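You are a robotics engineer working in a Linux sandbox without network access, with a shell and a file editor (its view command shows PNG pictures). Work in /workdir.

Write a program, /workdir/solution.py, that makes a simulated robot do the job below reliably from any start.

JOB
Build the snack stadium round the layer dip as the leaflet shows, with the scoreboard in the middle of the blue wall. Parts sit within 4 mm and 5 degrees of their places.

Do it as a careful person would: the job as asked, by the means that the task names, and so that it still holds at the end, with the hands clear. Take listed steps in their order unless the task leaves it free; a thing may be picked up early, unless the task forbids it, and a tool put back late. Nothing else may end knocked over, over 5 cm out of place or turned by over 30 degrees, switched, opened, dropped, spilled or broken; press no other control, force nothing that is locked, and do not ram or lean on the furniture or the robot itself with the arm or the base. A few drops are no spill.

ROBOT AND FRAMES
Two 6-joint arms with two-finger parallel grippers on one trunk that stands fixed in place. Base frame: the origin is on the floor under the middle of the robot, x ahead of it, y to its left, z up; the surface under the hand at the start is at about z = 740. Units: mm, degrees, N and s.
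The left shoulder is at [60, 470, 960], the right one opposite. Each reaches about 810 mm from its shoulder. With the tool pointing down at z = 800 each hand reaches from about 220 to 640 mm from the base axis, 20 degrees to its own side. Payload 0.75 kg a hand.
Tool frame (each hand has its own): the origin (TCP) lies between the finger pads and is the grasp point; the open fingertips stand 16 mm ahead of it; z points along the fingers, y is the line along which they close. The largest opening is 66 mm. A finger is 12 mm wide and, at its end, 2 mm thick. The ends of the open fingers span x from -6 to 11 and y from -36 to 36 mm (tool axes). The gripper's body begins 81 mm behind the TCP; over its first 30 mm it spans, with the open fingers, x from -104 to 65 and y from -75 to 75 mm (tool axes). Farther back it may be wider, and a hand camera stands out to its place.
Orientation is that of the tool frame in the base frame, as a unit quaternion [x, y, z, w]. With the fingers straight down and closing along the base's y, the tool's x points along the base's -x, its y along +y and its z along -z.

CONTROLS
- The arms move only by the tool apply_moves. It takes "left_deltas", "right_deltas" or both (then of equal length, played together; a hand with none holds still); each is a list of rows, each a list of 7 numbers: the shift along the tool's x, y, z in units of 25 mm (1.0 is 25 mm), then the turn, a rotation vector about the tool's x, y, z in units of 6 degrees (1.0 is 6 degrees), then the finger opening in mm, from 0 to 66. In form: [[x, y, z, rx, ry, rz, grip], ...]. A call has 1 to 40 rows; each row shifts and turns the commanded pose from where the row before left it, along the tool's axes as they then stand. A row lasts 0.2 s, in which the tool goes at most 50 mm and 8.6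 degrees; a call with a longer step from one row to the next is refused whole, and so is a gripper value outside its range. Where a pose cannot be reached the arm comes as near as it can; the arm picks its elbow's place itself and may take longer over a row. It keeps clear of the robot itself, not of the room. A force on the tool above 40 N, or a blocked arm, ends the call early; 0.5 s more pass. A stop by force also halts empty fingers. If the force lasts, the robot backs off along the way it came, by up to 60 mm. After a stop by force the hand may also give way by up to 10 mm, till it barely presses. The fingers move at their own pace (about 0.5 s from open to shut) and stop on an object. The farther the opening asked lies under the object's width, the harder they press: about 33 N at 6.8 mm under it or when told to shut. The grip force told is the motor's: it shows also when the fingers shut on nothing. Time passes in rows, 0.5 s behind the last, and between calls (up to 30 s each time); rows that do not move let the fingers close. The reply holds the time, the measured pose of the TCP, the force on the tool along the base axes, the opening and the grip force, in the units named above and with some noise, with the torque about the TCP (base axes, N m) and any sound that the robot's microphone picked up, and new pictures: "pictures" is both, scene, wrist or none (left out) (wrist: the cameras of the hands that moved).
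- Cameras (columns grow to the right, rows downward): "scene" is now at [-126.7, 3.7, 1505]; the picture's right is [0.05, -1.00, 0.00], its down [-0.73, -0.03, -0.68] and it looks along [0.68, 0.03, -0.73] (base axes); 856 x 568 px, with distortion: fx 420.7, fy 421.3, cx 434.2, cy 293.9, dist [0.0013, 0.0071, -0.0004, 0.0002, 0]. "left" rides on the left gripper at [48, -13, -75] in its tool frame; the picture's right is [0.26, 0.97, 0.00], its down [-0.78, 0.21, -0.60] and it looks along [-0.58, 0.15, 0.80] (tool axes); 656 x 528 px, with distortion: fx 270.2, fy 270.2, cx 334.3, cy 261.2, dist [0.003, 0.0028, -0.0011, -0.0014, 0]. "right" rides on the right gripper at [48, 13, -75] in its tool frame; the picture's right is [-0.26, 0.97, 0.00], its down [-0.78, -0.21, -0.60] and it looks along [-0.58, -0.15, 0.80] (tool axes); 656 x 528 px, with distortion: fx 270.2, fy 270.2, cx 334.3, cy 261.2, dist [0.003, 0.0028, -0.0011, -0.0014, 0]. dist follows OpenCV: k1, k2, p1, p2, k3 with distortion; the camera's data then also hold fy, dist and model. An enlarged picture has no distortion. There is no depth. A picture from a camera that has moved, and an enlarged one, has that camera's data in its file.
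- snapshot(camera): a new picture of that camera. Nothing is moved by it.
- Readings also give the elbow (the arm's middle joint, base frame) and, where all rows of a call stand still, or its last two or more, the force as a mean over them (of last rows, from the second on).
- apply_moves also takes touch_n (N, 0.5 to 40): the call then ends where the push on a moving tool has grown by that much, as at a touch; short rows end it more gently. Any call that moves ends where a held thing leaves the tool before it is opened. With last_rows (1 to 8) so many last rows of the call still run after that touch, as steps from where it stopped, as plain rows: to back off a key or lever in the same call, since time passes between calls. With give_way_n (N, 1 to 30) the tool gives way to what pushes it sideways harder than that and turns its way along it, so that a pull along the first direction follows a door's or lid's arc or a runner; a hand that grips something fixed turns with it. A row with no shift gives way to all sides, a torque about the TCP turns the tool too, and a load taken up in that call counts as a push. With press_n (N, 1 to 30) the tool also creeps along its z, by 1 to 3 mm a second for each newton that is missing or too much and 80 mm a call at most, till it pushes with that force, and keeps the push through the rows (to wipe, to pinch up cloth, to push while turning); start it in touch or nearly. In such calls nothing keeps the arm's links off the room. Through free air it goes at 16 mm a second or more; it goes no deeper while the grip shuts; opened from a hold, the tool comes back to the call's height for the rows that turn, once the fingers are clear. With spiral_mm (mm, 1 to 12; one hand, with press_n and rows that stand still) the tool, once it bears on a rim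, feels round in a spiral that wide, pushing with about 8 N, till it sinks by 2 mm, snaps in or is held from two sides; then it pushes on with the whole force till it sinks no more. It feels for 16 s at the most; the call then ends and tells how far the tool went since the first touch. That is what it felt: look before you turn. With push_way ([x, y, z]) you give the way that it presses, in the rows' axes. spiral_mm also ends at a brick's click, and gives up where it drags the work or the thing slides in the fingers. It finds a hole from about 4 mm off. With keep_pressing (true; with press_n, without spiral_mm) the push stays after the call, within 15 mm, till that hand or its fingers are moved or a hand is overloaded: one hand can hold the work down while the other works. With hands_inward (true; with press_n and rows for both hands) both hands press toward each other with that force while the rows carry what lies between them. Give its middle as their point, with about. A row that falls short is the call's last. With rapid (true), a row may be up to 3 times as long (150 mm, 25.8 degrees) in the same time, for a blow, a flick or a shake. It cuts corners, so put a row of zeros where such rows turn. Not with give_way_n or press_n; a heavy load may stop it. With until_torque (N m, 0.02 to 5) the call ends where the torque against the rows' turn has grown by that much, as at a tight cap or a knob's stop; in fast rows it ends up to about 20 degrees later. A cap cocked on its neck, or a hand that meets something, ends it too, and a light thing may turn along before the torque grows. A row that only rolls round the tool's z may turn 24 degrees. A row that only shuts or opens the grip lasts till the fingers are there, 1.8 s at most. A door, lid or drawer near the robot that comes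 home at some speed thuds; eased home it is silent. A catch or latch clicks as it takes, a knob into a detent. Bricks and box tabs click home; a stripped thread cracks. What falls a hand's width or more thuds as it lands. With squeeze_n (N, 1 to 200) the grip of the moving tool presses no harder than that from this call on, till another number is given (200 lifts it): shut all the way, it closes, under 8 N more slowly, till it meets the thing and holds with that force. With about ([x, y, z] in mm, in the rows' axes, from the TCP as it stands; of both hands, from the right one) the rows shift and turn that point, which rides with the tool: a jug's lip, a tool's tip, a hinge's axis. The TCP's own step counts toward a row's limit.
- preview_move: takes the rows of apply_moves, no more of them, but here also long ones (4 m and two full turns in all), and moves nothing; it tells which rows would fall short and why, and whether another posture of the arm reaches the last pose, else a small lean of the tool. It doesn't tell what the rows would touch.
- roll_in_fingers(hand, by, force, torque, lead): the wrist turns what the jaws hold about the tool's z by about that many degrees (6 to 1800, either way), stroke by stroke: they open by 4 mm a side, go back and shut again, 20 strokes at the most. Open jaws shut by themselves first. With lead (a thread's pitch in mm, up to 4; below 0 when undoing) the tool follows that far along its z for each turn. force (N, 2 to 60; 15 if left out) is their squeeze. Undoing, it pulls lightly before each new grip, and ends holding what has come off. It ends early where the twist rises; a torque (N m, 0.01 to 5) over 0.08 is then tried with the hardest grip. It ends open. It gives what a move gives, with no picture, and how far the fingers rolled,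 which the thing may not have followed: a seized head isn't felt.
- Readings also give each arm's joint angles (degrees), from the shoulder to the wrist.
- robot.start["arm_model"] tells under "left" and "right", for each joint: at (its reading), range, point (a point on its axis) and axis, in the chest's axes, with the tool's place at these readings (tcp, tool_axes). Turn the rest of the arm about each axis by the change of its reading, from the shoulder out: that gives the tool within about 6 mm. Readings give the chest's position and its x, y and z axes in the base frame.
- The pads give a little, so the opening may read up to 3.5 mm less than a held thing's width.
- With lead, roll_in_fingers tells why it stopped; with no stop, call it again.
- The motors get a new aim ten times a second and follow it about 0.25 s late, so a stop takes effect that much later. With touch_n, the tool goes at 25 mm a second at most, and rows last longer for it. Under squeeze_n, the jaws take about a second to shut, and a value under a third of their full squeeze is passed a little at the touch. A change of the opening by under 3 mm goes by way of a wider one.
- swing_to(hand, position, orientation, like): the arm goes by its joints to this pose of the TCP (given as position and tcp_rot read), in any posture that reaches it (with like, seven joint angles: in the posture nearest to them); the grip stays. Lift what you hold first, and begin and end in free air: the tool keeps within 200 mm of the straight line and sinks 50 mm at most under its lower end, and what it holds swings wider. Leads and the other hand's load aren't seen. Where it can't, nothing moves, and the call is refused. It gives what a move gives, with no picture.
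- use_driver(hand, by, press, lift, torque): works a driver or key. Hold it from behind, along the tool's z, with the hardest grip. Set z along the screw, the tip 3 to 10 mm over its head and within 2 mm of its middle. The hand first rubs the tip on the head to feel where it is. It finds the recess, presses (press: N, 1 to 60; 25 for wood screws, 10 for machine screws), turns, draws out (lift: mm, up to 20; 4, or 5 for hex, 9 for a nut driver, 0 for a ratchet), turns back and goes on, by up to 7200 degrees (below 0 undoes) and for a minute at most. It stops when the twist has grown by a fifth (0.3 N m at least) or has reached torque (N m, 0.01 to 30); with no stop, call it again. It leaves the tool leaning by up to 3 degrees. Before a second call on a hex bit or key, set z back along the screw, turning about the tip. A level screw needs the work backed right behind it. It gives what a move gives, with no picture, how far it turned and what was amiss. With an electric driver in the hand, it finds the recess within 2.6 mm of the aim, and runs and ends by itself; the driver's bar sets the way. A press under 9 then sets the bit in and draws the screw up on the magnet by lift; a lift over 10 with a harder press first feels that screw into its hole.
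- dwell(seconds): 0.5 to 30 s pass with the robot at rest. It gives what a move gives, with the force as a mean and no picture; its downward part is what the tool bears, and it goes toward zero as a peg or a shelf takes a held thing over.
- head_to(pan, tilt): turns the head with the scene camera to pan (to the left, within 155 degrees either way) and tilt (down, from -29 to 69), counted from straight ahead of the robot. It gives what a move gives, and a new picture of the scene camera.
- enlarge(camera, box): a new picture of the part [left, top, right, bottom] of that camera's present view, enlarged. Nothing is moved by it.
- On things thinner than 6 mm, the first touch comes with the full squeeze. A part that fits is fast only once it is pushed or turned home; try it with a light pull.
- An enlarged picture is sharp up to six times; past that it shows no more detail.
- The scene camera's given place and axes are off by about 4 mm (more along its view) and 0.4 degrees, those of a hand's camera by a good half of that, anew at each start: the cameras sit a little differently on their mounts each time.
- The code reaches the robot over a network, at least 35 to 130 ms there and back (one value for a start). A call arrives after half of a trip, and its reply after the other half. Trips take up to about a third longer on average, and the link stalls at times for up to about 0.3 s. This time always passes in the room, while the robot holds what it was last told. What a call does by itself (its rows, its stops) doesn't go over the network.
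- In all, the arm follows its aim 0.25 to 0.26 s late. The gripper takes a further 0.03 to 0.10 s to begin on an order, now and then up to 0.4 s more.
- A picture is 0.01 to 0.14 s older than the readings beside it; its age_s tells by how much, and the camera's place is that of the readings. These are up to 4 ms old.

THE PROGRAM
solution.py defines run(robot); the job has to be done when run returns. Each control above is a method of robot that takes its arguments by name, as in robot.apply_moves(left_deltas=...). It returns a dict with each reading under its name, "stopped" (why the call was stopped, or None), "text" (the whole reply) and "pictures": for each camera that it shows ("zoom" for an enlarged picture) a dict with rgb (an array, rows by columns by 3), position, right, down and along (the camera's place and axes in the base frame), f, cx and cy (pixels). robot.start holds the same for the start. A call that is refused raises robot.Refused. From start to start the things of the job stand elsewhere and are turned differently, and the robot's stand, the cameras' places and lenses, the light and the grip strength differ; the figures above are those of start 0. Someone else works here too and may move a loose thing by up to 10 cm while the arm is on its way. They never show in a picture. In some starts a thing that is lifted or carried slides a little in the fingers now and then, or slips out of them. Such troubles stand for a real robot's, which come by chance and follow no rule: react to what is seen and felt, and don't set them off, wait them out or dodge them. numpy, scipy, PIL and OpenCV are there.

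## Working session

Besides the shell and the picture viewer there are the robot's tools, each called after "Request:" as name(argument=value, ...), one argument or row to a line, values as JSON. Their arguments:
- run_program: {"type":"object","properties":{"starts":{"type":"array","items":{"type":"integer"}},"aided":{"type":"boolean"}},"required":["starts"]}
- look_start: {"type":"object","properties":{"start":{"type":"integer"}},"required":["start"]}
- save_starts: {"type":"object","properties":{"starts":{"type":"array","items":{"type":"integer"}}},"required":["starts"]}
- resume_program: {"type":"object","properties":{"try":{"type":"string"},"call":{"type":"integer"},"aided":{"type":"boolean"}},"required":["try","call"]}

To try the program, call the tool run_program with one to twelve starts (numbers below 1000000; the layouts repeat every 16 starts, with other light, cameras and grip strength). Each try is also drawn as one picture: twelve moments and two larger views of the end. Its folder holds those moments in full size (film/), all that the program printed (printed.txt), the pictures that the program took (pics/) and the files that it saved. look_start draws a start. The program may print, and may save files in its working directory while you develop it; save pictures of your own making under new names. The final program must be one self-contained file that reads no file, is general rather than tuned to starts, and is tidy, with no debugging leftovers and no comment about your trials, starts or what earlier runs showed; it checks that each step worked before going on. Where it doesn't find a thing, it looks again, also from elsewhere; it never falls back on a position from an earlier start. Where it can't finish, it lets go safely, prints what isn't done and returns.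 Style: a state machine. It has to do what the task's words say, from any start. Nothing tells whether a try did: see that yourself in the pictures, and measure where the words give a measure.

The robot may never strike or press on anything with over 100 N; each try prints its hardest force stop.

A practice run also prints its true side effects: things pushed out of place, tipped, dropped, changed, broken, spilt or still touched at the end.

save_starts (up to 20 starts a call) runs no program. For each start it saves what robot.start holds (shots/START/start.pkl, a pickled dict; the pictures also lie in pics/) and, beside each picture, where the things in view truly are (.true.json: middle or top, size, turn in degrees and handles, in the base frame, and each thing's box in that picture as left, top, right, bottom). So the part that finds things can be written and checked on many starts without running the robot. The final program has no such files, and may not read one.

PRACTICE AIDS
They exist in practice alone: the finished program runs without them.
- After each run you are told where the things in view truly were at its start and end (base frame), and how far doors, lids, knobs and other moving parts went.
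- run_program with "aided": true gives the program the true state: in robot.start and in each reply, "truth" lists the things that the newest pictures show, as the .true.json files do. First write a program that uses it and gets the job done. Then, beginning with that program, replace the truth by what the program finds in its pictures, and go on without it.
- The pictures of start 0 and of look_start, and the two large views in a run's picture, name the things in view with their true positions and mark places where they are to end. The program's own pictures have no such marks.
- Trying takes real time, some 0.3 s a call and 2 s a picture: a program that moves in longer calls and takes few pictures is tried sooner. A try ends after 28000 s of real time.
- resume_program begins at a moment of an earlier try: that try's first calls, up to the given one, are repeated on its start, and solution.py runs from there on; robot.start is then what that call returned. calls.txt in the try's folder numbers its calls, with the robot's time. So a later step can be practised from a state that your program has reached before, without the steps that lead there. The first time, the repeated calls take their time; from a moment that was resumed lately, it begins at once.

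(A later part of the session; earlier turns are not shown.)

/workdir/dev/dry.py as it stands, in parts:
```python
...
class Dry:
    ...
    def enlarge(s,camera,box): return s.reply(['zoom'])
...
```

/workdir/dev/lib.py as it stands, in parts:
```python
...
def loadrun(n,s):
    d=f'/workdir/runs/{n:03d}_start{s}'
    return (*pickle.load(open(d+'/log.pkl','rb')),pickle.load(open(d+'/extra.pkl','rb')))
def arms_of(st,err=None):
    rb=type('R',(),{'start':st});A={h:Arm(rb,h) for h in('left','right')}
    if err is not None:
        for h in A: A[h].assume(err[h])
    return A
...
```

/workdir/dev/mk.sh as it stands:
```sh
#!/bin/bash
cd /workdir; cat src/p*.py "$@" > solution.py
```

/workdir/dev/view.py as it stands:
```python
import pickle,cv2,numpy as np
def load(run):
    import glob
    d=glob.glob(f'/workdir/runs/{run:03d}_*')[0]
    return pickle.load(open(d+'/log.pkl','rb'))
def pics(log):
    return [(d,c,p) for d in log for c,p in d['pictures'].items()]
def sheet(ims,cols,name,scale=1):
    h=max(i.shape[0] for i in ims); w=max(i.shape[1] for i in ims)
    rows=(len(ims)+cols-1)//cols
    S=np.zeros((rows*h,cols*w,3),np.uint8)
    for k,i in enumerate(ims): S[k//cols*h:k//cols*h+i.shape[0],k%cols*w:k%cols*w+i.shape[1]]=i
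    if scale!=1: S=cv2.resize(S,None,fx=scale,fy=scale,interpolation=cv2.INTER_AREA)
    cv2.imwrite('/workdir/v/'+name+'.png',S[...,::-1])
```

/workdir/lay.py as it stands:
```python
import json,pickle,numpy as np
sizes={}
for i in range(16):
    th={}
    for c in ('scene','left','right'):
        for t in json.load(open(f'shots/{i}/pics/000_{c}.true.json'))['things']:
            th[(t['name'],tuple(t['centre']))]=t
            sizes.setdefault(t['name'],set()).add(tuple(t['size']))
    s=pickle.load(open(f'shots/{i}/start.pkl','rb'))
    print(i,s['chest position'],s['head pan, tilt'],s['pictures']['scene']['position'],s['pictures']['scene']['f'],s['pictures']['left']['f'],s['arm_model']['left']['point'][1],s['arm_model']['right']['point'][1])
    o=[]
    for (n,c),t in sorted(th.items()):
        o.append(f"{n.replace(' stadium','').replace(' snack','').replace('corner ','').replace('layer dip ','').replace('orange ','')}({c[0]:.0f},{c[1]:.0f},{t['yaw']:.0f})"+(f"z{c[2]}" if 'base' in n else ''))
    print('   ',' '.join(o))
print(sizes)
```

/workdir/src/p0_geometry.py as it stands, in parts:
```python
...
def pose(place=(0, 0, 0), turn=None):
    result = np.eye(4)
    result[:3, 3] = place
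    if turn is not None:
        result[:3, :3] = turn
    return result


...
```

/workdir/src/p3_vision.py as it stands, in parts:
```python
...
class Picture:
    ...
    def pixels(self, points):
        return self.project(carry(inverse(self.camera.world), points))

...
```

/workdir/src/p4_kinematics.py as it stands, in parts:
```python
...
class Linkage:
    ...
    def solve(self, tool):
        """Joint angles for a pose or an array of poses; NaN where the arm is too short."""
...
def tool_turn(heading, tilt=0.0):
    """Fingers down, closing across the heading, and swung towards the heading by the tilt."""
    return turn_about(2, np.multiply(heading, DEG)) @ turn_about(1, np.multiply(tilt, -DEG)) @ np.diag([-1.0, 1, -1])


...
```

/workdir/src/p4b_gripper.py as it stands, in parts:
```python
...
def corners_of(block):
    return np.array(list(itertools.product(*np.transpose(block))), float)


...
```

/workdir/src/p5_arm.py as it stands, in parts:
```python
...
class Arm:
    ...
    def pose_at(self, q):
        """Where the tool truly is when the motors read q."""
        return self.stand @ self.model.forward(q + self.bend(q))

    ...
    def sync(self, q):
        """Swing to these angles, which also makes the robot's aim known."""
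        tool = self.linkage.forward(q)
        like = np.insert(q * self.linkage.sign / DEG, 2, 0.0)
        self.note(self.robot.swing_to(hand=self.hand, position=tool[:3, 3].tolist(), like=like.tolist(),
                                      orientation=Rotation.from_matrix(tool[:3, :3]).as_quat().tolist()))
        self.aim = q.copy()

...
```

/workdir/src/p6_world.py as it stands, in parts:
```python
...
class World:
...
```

```bash
cd /workdir; cut -c1-170 runs/008_start7/printed.txt | head -14; cut -c1-170 runs/008_start6/printed.txt | sed -n '18,34p'; cd dev; python3 -c "
import cv2,numpy as np
f=['0/L001_hover','0/L002_lifted','7/L002_lifted']
ims=[cv2.imread('/workdir/runs/008_start'+x+'.jpg') for x in f]
cv2.imwrite('/workdir/v/a.png',np.vstack(ims))
"; ls ../runs/008_start6
```

```text
[(430, -5)] [436]
cal left [1.73 1.25 1.14 1.06 1.23 1.8 ]
 L1 hover t50 w29.9 [(np.float64(0.7), 389), (np.float64(0.98), 472)] dpart [ 2.12  0.68  0.22 -0.06  0.3  -0.09] dhand [-0.67 -0.04  0.39]
 L2 lifted t60 w6.5 [(np.float64(0.83), 137), (np.float64(0.98), 490)] dpart [ 1.61  0.07 -4.28 -0.24  1.13 -0.17] dhand [ 0.27 -0.29 -0.48]
 L3 high t66 w6.5 [(np.float64(0.75), 128), (np.float64(0.97), 520)] dpart [ 0.13 -0.23  0.16  0.13  0.13 -0.68] dhand [-0.41 -0.21 -0.16]
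  trial (1.5, 0) err [ 0.53 -0.73 14.57 -0.2  -0.05  0.22]
   spiral 18.0 s None ["left joints allow a turn about the tool's z of: [240.0, -110.0]", 'the left tool went since the first touch: [-0.5, 0.7, -3.0]'] F [-2.8, 6.7, 10.
   sync moved [-0.06 -0.11  0.01  0.03 -0.07  0.04]
   kin err [ 1.09  1.8  -0.41  1.01 -0.63 -2.81]
 L4 after t88 w6.5 [(np.float64(0.62), 105), (np.float64(0.95), 468)] dpart [-0.22 -0.09 -1.55 -0.06 -0.07 -0.91] dhand [0.01 0.2  0.08]
   RESULT [ 0.76  1.29  1.27  1.06 -0.94 -1.97]
 L5 high t92 w6.5 [(np.float64(0.66), 125), (np.float64(0.96), 520)] dpart [ 0.83 -0.53  0.25  0.61  1.82 -0.02] dhand [-0.   -0.02 -0.04]
  trial (0, 1.5) err [ 0.15  3.11 17.03  0.3   0.16 -0.05]
   spiral 17.5 s None ["left joints allow a turn about the tool's z of: [240.0, -100.0]", 'the left tool went since the first touch: [-1.8, 0.5, -3.0]'] F [0.2, 1.1, 10.8
   sync moved [ 0.02 -0.    0.09  0.01  0.   -0.04]
   kin err [ 4.57 -3.77  0.84 -0.63 -1.09 -0.7 ]
 L9 after t127 w25.2 [(np.float64(0.85), 199), (np.float64(0.41), 331)] dpart [ 0.62  0.59  1.89 -0.61  0.67 -0.23] dhand [-2.95 -0.12 -0.14]
   RESULT [ 1.64 -3.3  -1.29 -0.21 -0.38 -0.3 ]
 L10 left t132 w40.1 [(np.float64(0.88), 458), (np.float64(0.54), 492)] dpart [-0.97  0.6   0.17  0.41  0.44  0.81] dhand [-0.38 -0.17 -0.88]
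 L11 hover t138 w24.1 [(np.float64(0.77), 284), (np.float64(0.28), 256)] dpart [-2.31  2.16 -0.34  1.91  0.45  4.79] dhand [0.54 0.08 0.66]
 L12 lifted t150 w0.0 [(np.float64(0.98), 71), (np.float64(0.31), 160)] dpart [-3.2   0.57  0.28  0.27 -0.8  -0.25] dhand [-0.17  0.06 -0.17]
 L13 high t156 w0.0 [(np.float64(0.95), 71), (np.float64(0.55), 381), (np.float64(0.31), 141)] dpart [ 0.05 -0.11  0.31  0.12  0.13 -0.1 ] dhand [-0.08  0.97 -0.39]
  trial (0, 0) err [-1.05  0.32 16.4  -0.12  0.28 -0.07]
   spiral 10.1 s stopped in row 3 (left hand): it sank and bears again, or is held from two sides; the commanded pose is now the measured one ["left joints allow a turn a
   sync moved [-0.12  0.   -0.01 -0.05  0.08  0.03]
   kin err [ 0.76  8.37 -7.74  2.47 -0.72 -2.02]
 L14 after t169 w0.0 [(np.float64(0.97), 39), (np.float64(0.57), 408), (np.float64(0.26), 230)] dpart [ 0.35 -1.25 -0.33  0.77 -1.22 -0.68] dhand [-0.91  0.93  0.37]
   RESULT [ 1.33  6.7  -7.36  3.65 -1.82 -2.29]
 L15 high t175 w0.0 [(np.float64(0.97), 73), (np.float64(0.58), 349), (np.float64(0.27), 135)] dpart [ 0.08  0.06  0.23 -0.04  0.17  0.04] dhand [-1.32  1.12  0.88]
  trial (0, 1.2) err [-1.66  1.63 17.74 -0.1   0.46 -0.19]
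   spiral 17.9 s None ["left joints allow a turn about the tool's z of: [250.0, -100.0]", 'the left tool went since the first touch: [0.5, 0.4, -6.7]'] F [4.1, 1.9, 9.5] 
L001_hover.jpg
L002_lifted.jpg
L003_high.jpg
L004_after.jpg
L005_left.jpg
L006_hover.jpg
L007_lifted.jpg
L008_high.jpg
L009_after.jpg
L010_left.jpg
L011_hover.jpg
L012_lifted.jpg
L013_high.jpg
L014_after.jpg
L015_high.jpg
L016_after.jpg
L017_high.jpg
L018_after.jpg
L019_high.jpg
L020_after.jpg
L021_high.jpg
L022_after.jpg
L023_left.jpg
calls.txt
film
film.png
log.pkl
pics
printed.txt
solution.py
```

View /workdir/v/a.png

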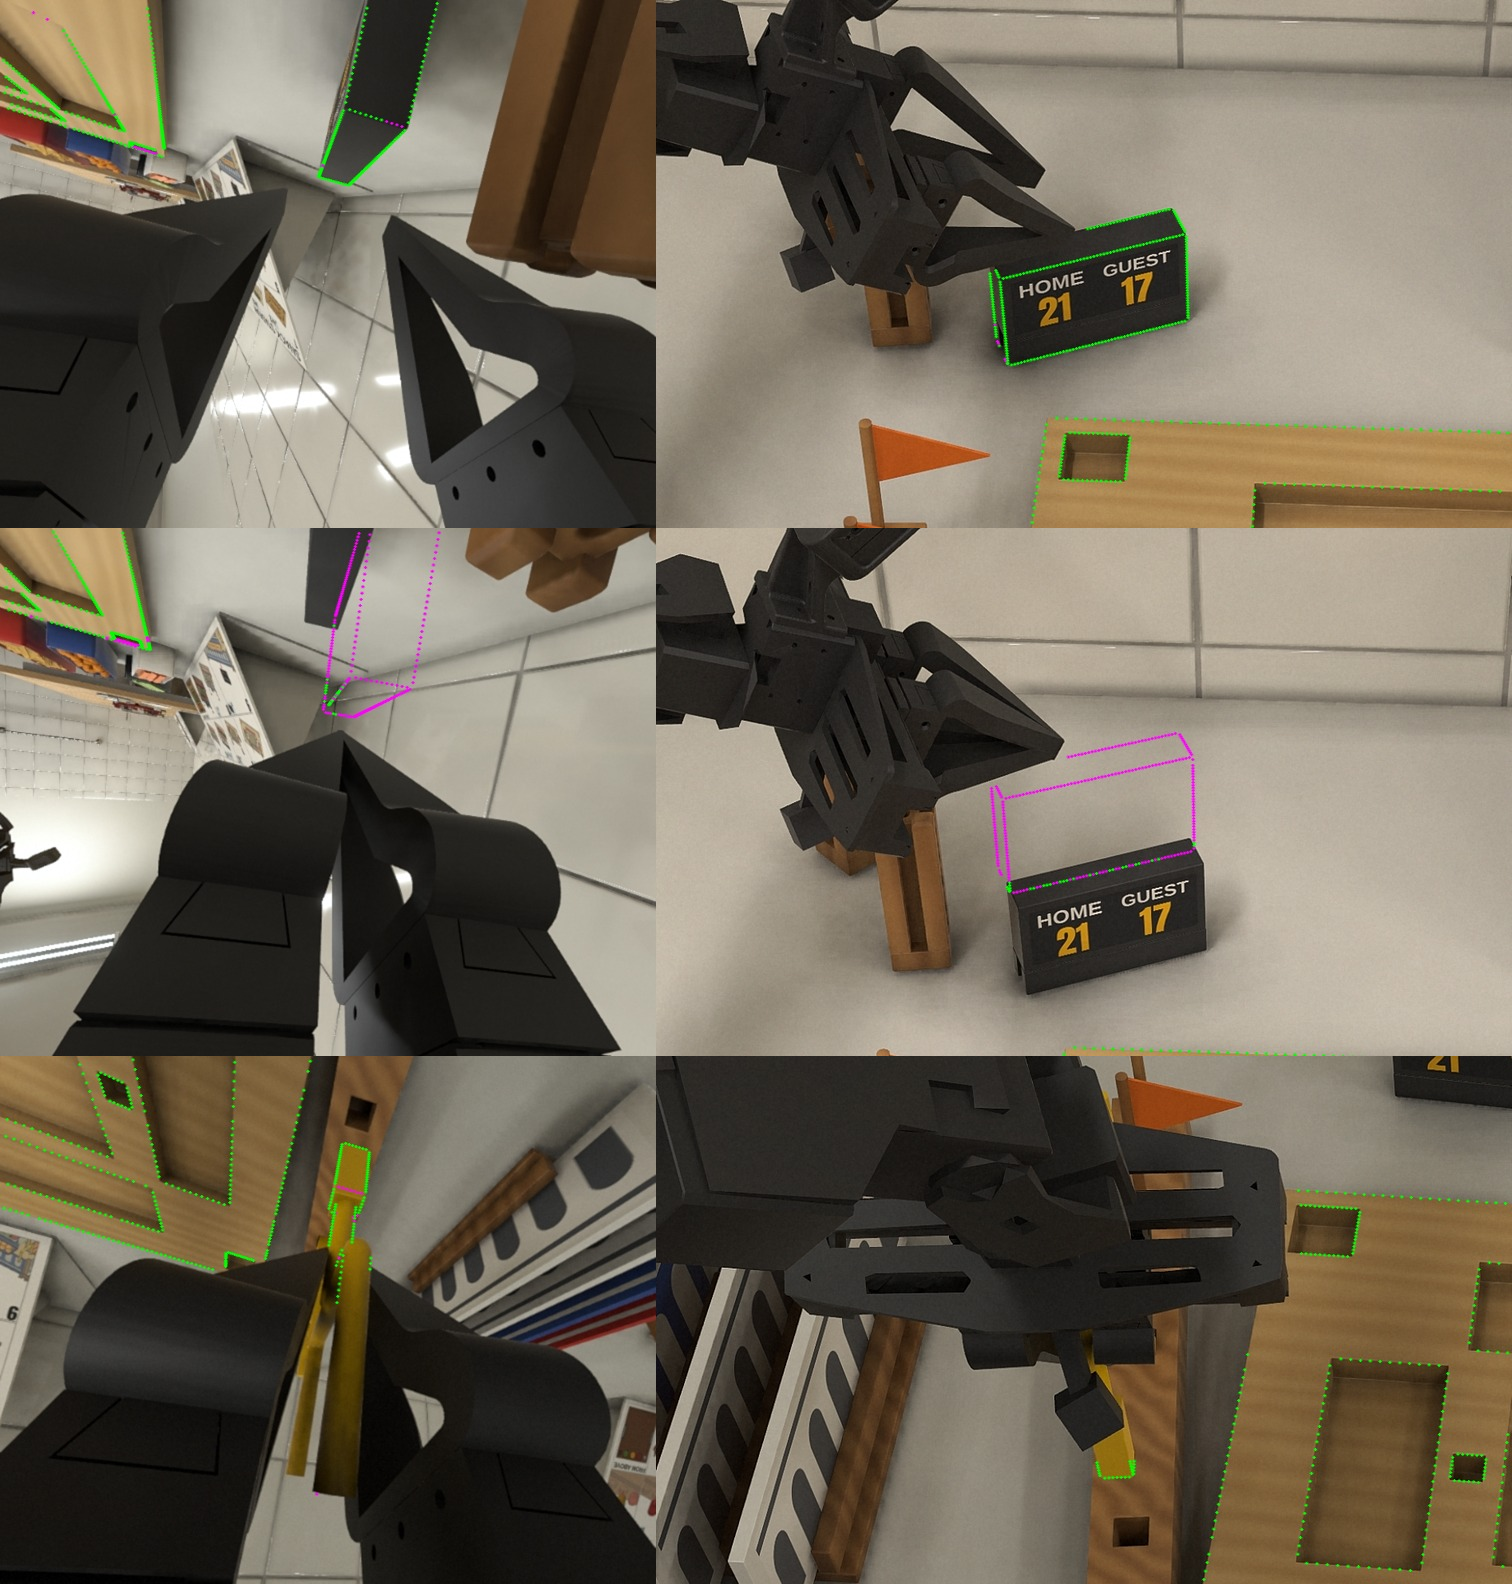

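```bash
cd /workdir; grep -E '^ L|RESULT' runs/008_start7/printed.txt | cut -c1-150 | sed -n '6,30p'; cd dev; python3 -c "
import cv2,numpy as np
f=['6/L011_hover','6/L012_lifted','6/L013_high']
ims=[cv2.imread('/workdir/runs/008_start'+x+'.jpg') for x in f]
cv2.imwrite('/workdir/v/a.png',np.vstack(ims))
"; python3 - <<'EOF'
from lib import *
d=pickle.load(open('/workdir/runs/008_start0/log.pkl','rb'));A=arms_of(d['start'],d['errors']);a=A['left']
for h,aims,q0,q,load,t,F,r in d['lag']:
    if 50<t<66: print(t,a.pose_at(aims[-1])[:3,3],a.pose_at(q)[:3,3],F,r)
EOF
```

```text
 L5 high t92 w6.5 [(np.float64(0.66), 125), (np.float64(0.96), 520)] dpart [ 0.83 -0.53  0.25  0.61  1.82 -0.02] dhand [-0.   -0.02 -0.04]
 L6 after t113 w6.1 [(np.float64(0.62), 111), (np.float64(0.97), 498)] dpart [-1.98 -0.71 -0.15  0.99  3.29 -1.79] dhand [0.   0.4  0.25]
   RESULT [ 3.95  4.23 10.86 -1.62 -3.03  1.37]
 L7 high t117 w6.1 [(np.float64(0.72), 102), (np.float64(0.95), 473)] dpart [-0.89  0.1  -1.72 -0.44  0.6  -0.62] dhand [ 0.05 -0.17 -0.15]
 L8 after t138 w6.5 [(np.float64(0.39), 110), (np.float64(0.93), 479)] dpart [ 1.2  -0.26 -0.52 -0.59 -1.9  -0.45] dhand [-0.24  0.13 -0.16]
   RESULT [ 3.58 -6.72  8.22  3.58 -0.96 -0.49]
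 L9 high t142 w6.1 [(np.float64(0.51), 121), (np.float64(0.96), 482)] dpart [-0.48  0.47 -0.93  0.13  1.58 -0.93] dhand [ 0.13 -0.17  0.15]
 L10 after t159 w0.0 [(np.float64(0.5), 66), (np.float64(0.91), 497)] dpart [-0.24  1.63 -1.87 -1.27 -2.1   2.18] dhand [-0.13  0.22 -0.04]
   RESULT [-2.77 -9.73 -0.68  3.67  2.05 -2.26]
 L11 high t164 w0.0 [(np.float64(0.4), 90), (np.float64(0.92), 481)] dpart [ 1.15  0.89 -0.29 -0.89  0.04  0.72] dhand [-0.02 -0.28  0.04]
 L12 after t185 w0.0 [(np.float64(0.41), 71), (np.float64(0.59), 518)] dpart [ 1.44 -0.98  1.07 -0.35 -0.39 -1.84] dhand [-1.15 -0.99 -0.2 ]
   RESULT [ 4.99  2.86 -2.96  1.4  -1.25  0.87]
 L13 high t190 w0.0 [(np.float64(0.36), 95), (np.float64(0.63), 510)] dpart [ 1.5   0.97  0.84 -1.33 -0.74  1.  ] dhand [ 0.06 -0.05  0.36]
 L14 after t211 w0.0 [(np.float64(0.4), 81), (np.float64(0.62), 519)] dpart [ 1.15 -1.25  2.2   1.    1.35 -2.14] dhand [-3.7   1.43 -0.19]
   RESULT [ 2.26 -0.06 -6.32 -0.58 -2.6   0.09]
 L15 left t216 w24.1 [(np.float64(0.27), 329), (np.float64(0.72), 520)] dpart [ 0.17  0.18 -0.09 -0.49 -2.21 -0.32] dhand [-0.   -0.33 -0.13]
51.3 [690.21 141.74 836.65] [688.03 141.34 828.49] [3.6, -1.5, 3.2] None
52.1 [690.21 141.74 836.65] [687.93 141.36 828.21] [3.7, -0.9, 3.6] None
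54.1 [695.6  141.91 821.56] [694.99 139.65 822.64] [5.0, -1.2, 7.8] None
55.8 [688.06 144.4  805.45] [690.27 138.76 821.16] [-9.3, 2.1, 16.4] None
57.4 [690.28 146.32 804.25] [691.95 138.67 821.1 ] [-6.4, 1.6, 14.4] None
59.6 [689.04 148.88 770.96] [694.01 134.02 821.18] [12.9, -4.8, 21.7] None
61.0 [689.04 148.88 770.96] [703.58 148.79 823.38] [17.8, -3.6, 20.1] None
63.3 [703.96 143.92 888.57] [697.37 146.45 865.41] [6.4, -3.7, -7.6] None
64.1 [703.96 143.92 888.57] [697.51 146.44 865.9 ] [8.1, -2.4, -7.4] None
```

View /workdir/v/a.png

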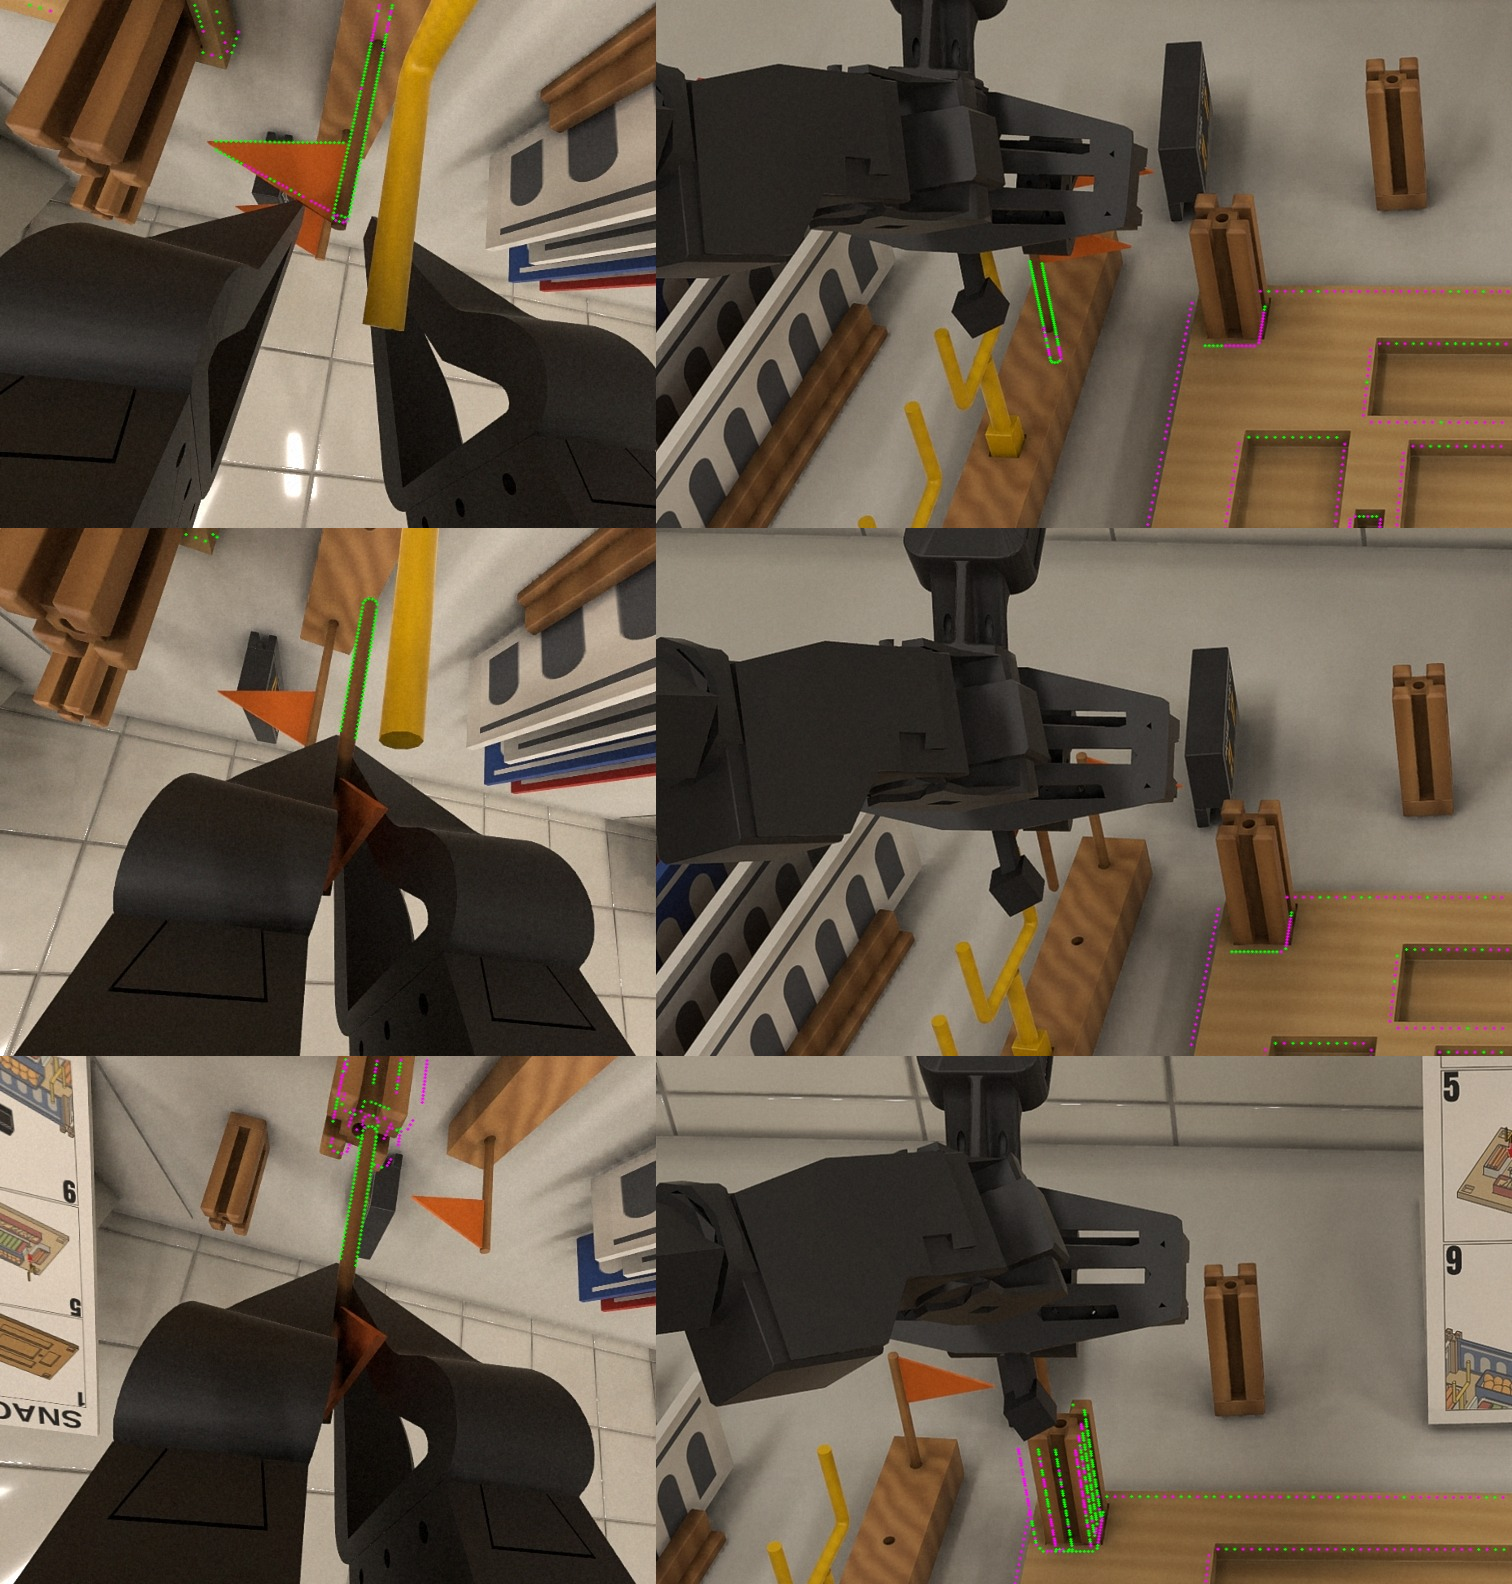

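```bash
cd /workdir/dev; python3 lay.py 2>/dev/null | head -5; cd ..; python3 lay.py | cut -c1-250 | head -40; cd dev; python3 - <<'EOF'
from lib import *
st,log,ex=loadrun(7,1)
for i,e in enumerate(log[:7]): print(i,e.get('tag'),list(e['pictures']),[(p['f'],p['cx'],p['cy'],p['rgb'].shape) for p in e['pictures'].values()])
ims=[]
for k in (1,12):
    st,log,ex=loadrun(7,k);ims.append(cv2.resize(log[0]['pictures']['scene']['rgb'],None,fx=1.8,fy=1.8,interpolation=cv2.INTER_CUBIC)[200:])
cv2.imwrite('/workdir/v/a.png',np.vstack(ims)[...,::-1])
EOF
```

```text
0 [-0.1, -0.1, 960.0] [2.7, 47.2] [-126.7    3.7 1505. ] 420.7 270.2 [60.0, 470.0, 0.0] [60.0, -470.0, 0.0]
    black tray(613,-458,-72) blue tray(537,-375,-90) blue wall(443,373,10) post(298,-31,171) post(316,243,163) post(697,204,99) post(767,245,46) goal post(320,177,-88) dish(341,-340,-92) pennant(487,162,-87) red tray(465,-425,-87) red wall(437,408,10
1 [0.1, 0.0, 960.0] [14.3, 47.4] [-129.4   19.8 1504.7] 428.5 270.2 [60.0, 470.0, 0.0] [60.0, -470.0, 0.0]
    black tray(610,-356,-95) blue tray(530,-279,-88) blue wall(452,500,-10) post(444,347,-82) post(640,429,-179) post(661,142,45) post(733,180,33) goal post(378,279,-90) dish(337,-281,-84) pennant(544,257,-90) red tray(446,-263,-89) red wall(458,535,
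2 [0.0, 0.0, 960.0] [-7.3, 42.4] [-123.5  -10.8 1511.9] 366.1 270.2 [60.0, 470.0, 0.0] [60.0, -470.0, 0.0]
    black tray(628,-453,-87) blue tray(552,-374,-92) blue wall(488,408,-12) post(297,171,-7) post(325,284,52) post(609,262,-139) post(658,158,89) goal post(365,198,-91) dish(344,-410,90) pennant(530,172,-91) red tray(463,-395,-95) red wall(495,443,-1
3 [-0.1, -0.0, 960.0] [-0.7, 44.7] [-1.2450e+02 -1.0000e+00  1.5087e+03] 442.0 270.2 [60.0, 470.0, 0.0] [60.0, -470.0, 0.0]
    black tray(603,-406,-91) blue tray(535,-371,-89) blue wall(497,432,-3) post(292,87,-38) post(315,246,-7) post(341,517,139) post(695,210,-41) goal post(396,226,-88) dish(341,-371,-82) pennant(563,210,-88) red tray(458,-330,-97) red wall(499,468,-3
4 [0.1, 0.1, 960.0] [-6.8, 53.0] [-132.6   -8.8 1497.2] 428.0 270.2 [60.0, 470.0, 0.0] [60.0, -470.0, 0.0]
    black tray(617,-574,-89) blue tray(531,-540,99) blue wall(479,273,5) post(289,11,-33) post(336,180,-64) post(540,428,122) post(715,139,-52) goal post(320,88,-91) dish(352,-537,-104) pennant(485,63,-91) red tray(458,-475,-90) red wall(475,309,5) s
5 [0.0, 0.1, 960.0] [3.5, 54.4] [-133.6    4.5 1495.4] 420.9 270.2 [60.0, 470.0, 0.0] [60.0, -470.0, 0.0]
    black tray(616,-455,-100) blue tray(525,-398,-89) blue wall(438,356,-8) post(301,36,-65) post(397,460,-115) post(561,503,-91) post(622,190,39) goal post(320,177,-86) dish(357,-399,-75) pennant(487,165,-86) red tray(458,-375,-90) red wall(443,391,
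6 [0.0, -0.1, 959.9] [1.7, 41.8] [-122.4    2.5 1512.8] 353.6 270.2 [60.0, 470.0, 0.0] [60.0, -470.0, 0.0]
    black tray(612,-374,-87) blue tray(532,-323,-91) blue wall(515,472,-10) post(310,347,79) post(352,408,27) post(384,599,-148) post(674,131,6) goal post(386,291,-92) dish(348,-341,84) pennant(551,262,-92) red tray(464,-325,-91) red wall(522,508,-10
7 [0.0, -0.1, 960.0] [5.0, 59.4] [-139.3    5.9 1489.2] 391.1 270.2 [60.0, 470.0, 0.0] [60.0, -470.0, 0.0]
    black tray(570,-415,-90) blue tray(495,-314,-88) blue wall(436,410,1) post(286,269,-94) post(415,535,174) post(563,291,-97) post(728,247,-171) goal post(386,210,-82) dish(320,-306,-89) pennant(554,211,-82) red tray(423,-359,-90) red wall(436,446,
8 [-0.0, -0.0, 960.0] [-3.7, 43.4] [-123.7   -5.3 1510.5] 418.7 270.2 [60.0, 470.0, 0.0] [60.0, -470.0, 0.0]
    black tray(615,-475,-83) blue tray(539,-386,-88) blue wall(464,360,4) post(290,2,7) post(466,496,-132) post(528,491,-1) post(657,138,-16) goal post(357,227,-98) dish(346,-386,-84) pennant(519,182,-98) red tray(460,-367,-98) red wall(461,396,4) st
9 [0.1, -0.0, 959.9] [7.6, 56.7] [-136.6    9.3 1492.5] 377.6 270.2 [60.0, 470.0, 0.0] [60.0, -470.0, 0.0]
    black tray(618,-451,-88) blue tray(532,-390,-88) blue wall(499,366,-3) post(296,-32,88) post(310,58,99) post(327,270,-80) post(527,498,-15) goal post(324,188,-91) dish(357,-345,-89) pennant(490,161,-91) red tray(461,-431,-91) red wall(501,402,-3)
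10 [0.0, -0.1, 960.0] [1.9, 56.4] [-135.8    2.3 1492.8] 416.7 270.2 [60.0, 470.0, 0.0] [60.0, -470.0, 0.0]
    black tray(620,-454,-92) blue tray(517,-410,-88) blue wall(559,361,-10) post(310,80,-157) post(319,254,128) post(375,243,62) post(681,-41,59) goal post(375,186,-92) dish(342,-410,87) pennant(540,159,-92) red tray(443,-398,-87) red wall(566,397,-1
11 [0.0, 0.0, 960.2] [6.1, 58.1] [-138.     7.4 1490.8] 387.2 270.2 [60.0, 470.0, 0.0] [60.0, -470.0, 0.0]
    black tray(624,-463,-90) blue tray(537,-375,-90) blue wall(499,376,-8) post(340,289,102) post(419,478,137) post(620,250,-3) post(683,58,-76) goal post(370,179,-90) dish(326,-375,-90) pennant(536,157,-90) red tray(446,-355,-109) red wall(505,412,-
12 [0.0, -0.1, 959.9] [1.2, 49.9] [-129.1    1.6 1501.3] 424.3 270.2 [60.0, 470.0, 0.0] [60.0, -470.0, 0.0]
    black tray(627,-473,-85) blue tray(537,-375,-90) blue wall(450,387,0) post(288,145,155) post(411,254,-127) post(416,530,99) post(627,234,9) goal post(391,181,-90) dish(350,-372,-95) pennant(557,158,-90) red tray(466,-395,-85) red wall(450,423,0) 
13 [0.1, -0.1, 960.0] [-3.4, 55.6] [-134.9   -4.3 1493.9] 361.6 270.2 [60.0, 470.0, 0.0] [60.0, -470.0, 0.0]
    black tray(613,-457,-89) blue tray(539,-390,-88) blue wall(485,328,-17) post(313,121,-32) post(314,-74,-159) post(598,500,55) post(702,243,90) goal post(370,179,-90) dish(365,-345,-92) pennant(536,156,-90) red tray(390,-499,3) red wall(495,362,-1
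14 [0.1, -0.1, 960.0] [6.6, 46.4] [-126.5    9.2 1506.2] 401.5 270.2 [60.0, 470.0, 0.0] [60.0, -470.0, 0.0]
    black tray(567,-422,-91) blue tray(487,-325,-90) blue wall(488,401,-13) post(299,305,80) post(302,450,-61) post(337,543,57) post(607,98,131) goal post(293,237,-87) dish(312,-339,-83) pennant(460,222,-87) red tray(422,-344,-89) red wall(496,436,-1
15 [0.0, 0.0, 960.0] [0.0, 48.0] [-127.4    0.  1503.9] 425.7 270.2 [60.0, 470.0, 0.0] [60.0, -470.0, 0.0]
    black tray(668,-385,-104) blue tray(587,-325,-90) blue wall(556,436,-4) post(351,164,100) post(358,272,61) post(441,536,-134) post(717,132,84) goal post(437,240,-92) dish(408,-326,81) pennant(602,211,-92) red tray(521,-333,-91) red wall(558,472,-
{'stadium base': {(370.0, 284.0, 21.0)}, 'layer dip dish': {(150.0, 90.0, 60.0)}, 'red snack tray': {(190.0, 46.0, 42.0)}, 'blue snack tray': {(190.0, 46.0, 42.0)}, 'white snack tray': {(100.0, 46.0, 42.0)}, 'black snack tray': {(100.0, 46.0, 42.0)},
0 scene ['scene'] [(428.5, 434.2, 293.9, (568, 856, 3))]
1 base ['zoom'] [(1411.6, 247.7, 172.0, (569, 856, 3))]
2 leaflet ['zoom'] [(1415.2, -128.3, 442.0, (569, 856, 3))]
3 right ['zoom'] [(1418.3, -264.1, 80.6, (569, 856, 3))]
4 left ['zoom'] [(1146.8, 653.0, 274.4, (569, 856, 3))]
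5 cal ['left'] [(270.2, 334.3, 261.2, (528, 656, 3))]
6 cal ['left'] [(270.2, 334.3, 261.2, (528, 656, 3))]
```

View /workdir/v/a.png

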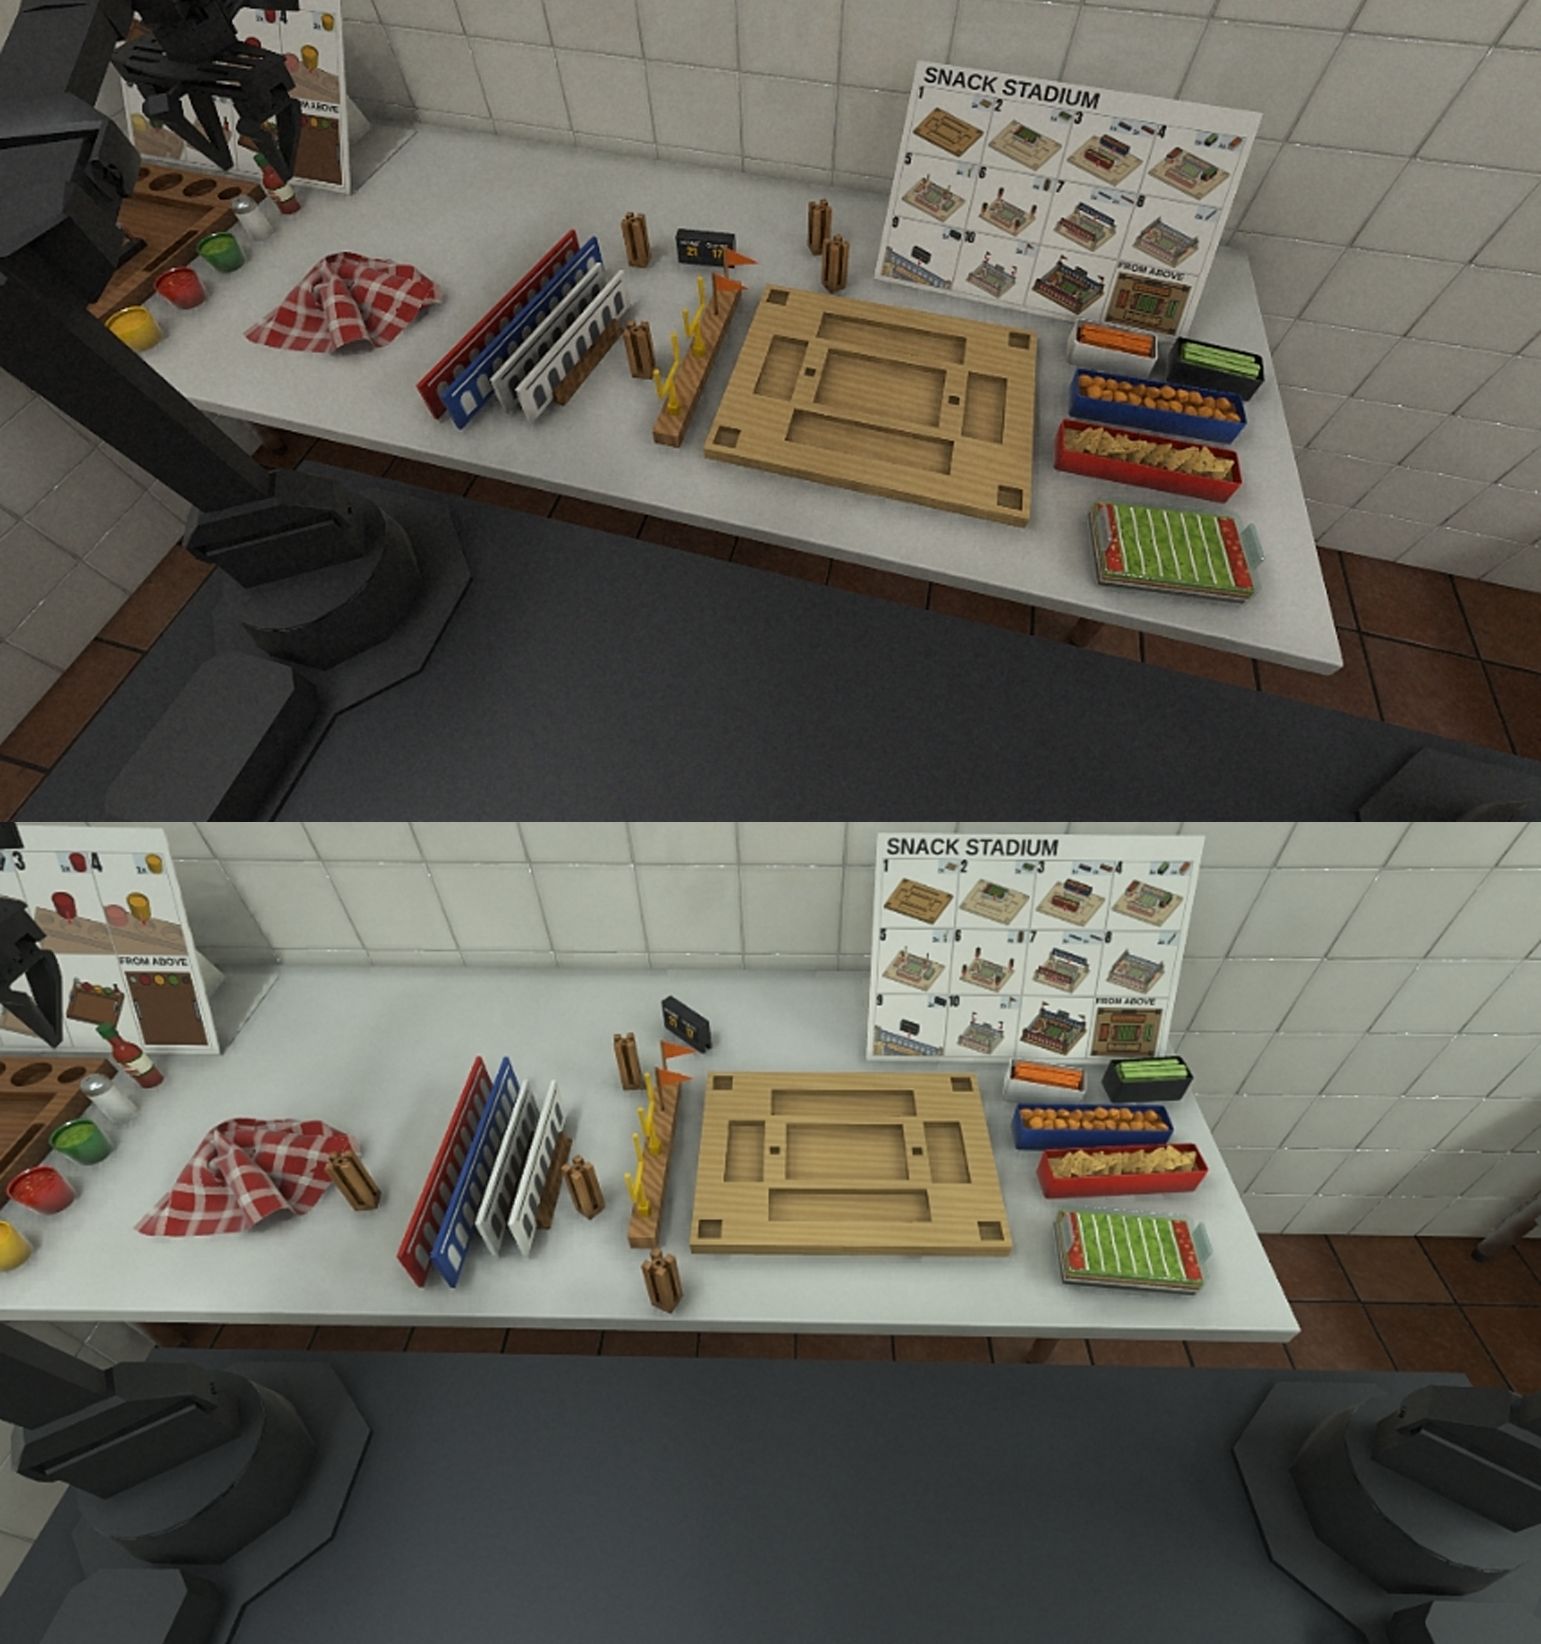

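```bash
cd /workdir/dev; cat > e8.py <<'EOF'
import pickle
def run(robot):
    W=World(robot);out=dict(start=robot.start,tiles=[],zooms={})
    for a in W.arms: a.sync(a.linkage.solve(pose((330,640*a.side,1100),tool_turn(0))))
    r=robot.head_to(pan=0,tilt=50);out['head']=r;W.overview=ov=Picture(r['pictures']['scene'])
    px=ov.pixels(np.vstack([corners_of([(200,-720,740),(850,760,740)]),[(830,0,1020)]]))
    lo,hi=np.maximum(px.min(0),0),np.minimum(px.max(0),ov.size)
    size=np.ceil(ov.size*ov.focal[0]/1150)
    n=np.ceil((hi-lo)/(size-6)).astype(int)
    for u in np.linspace(lo[0],hi[0]-size[0],n[0]):
        for v in np.linspace(lo[1],hi[1]-size[1],n[1]):
            out['tiles'].append(robot.enlarge(camera='scene',box=[int(u),int(v),int(u+size[0]),int(v+size[1])])['pictures']['zoom'])
    out['q']={a.hand:a.q for a in W.arms}
    pickle.dump(out,open('log.pkl','wb'))
EOF
./mk.sh dev/e8.py
```

```text
(no output)
```

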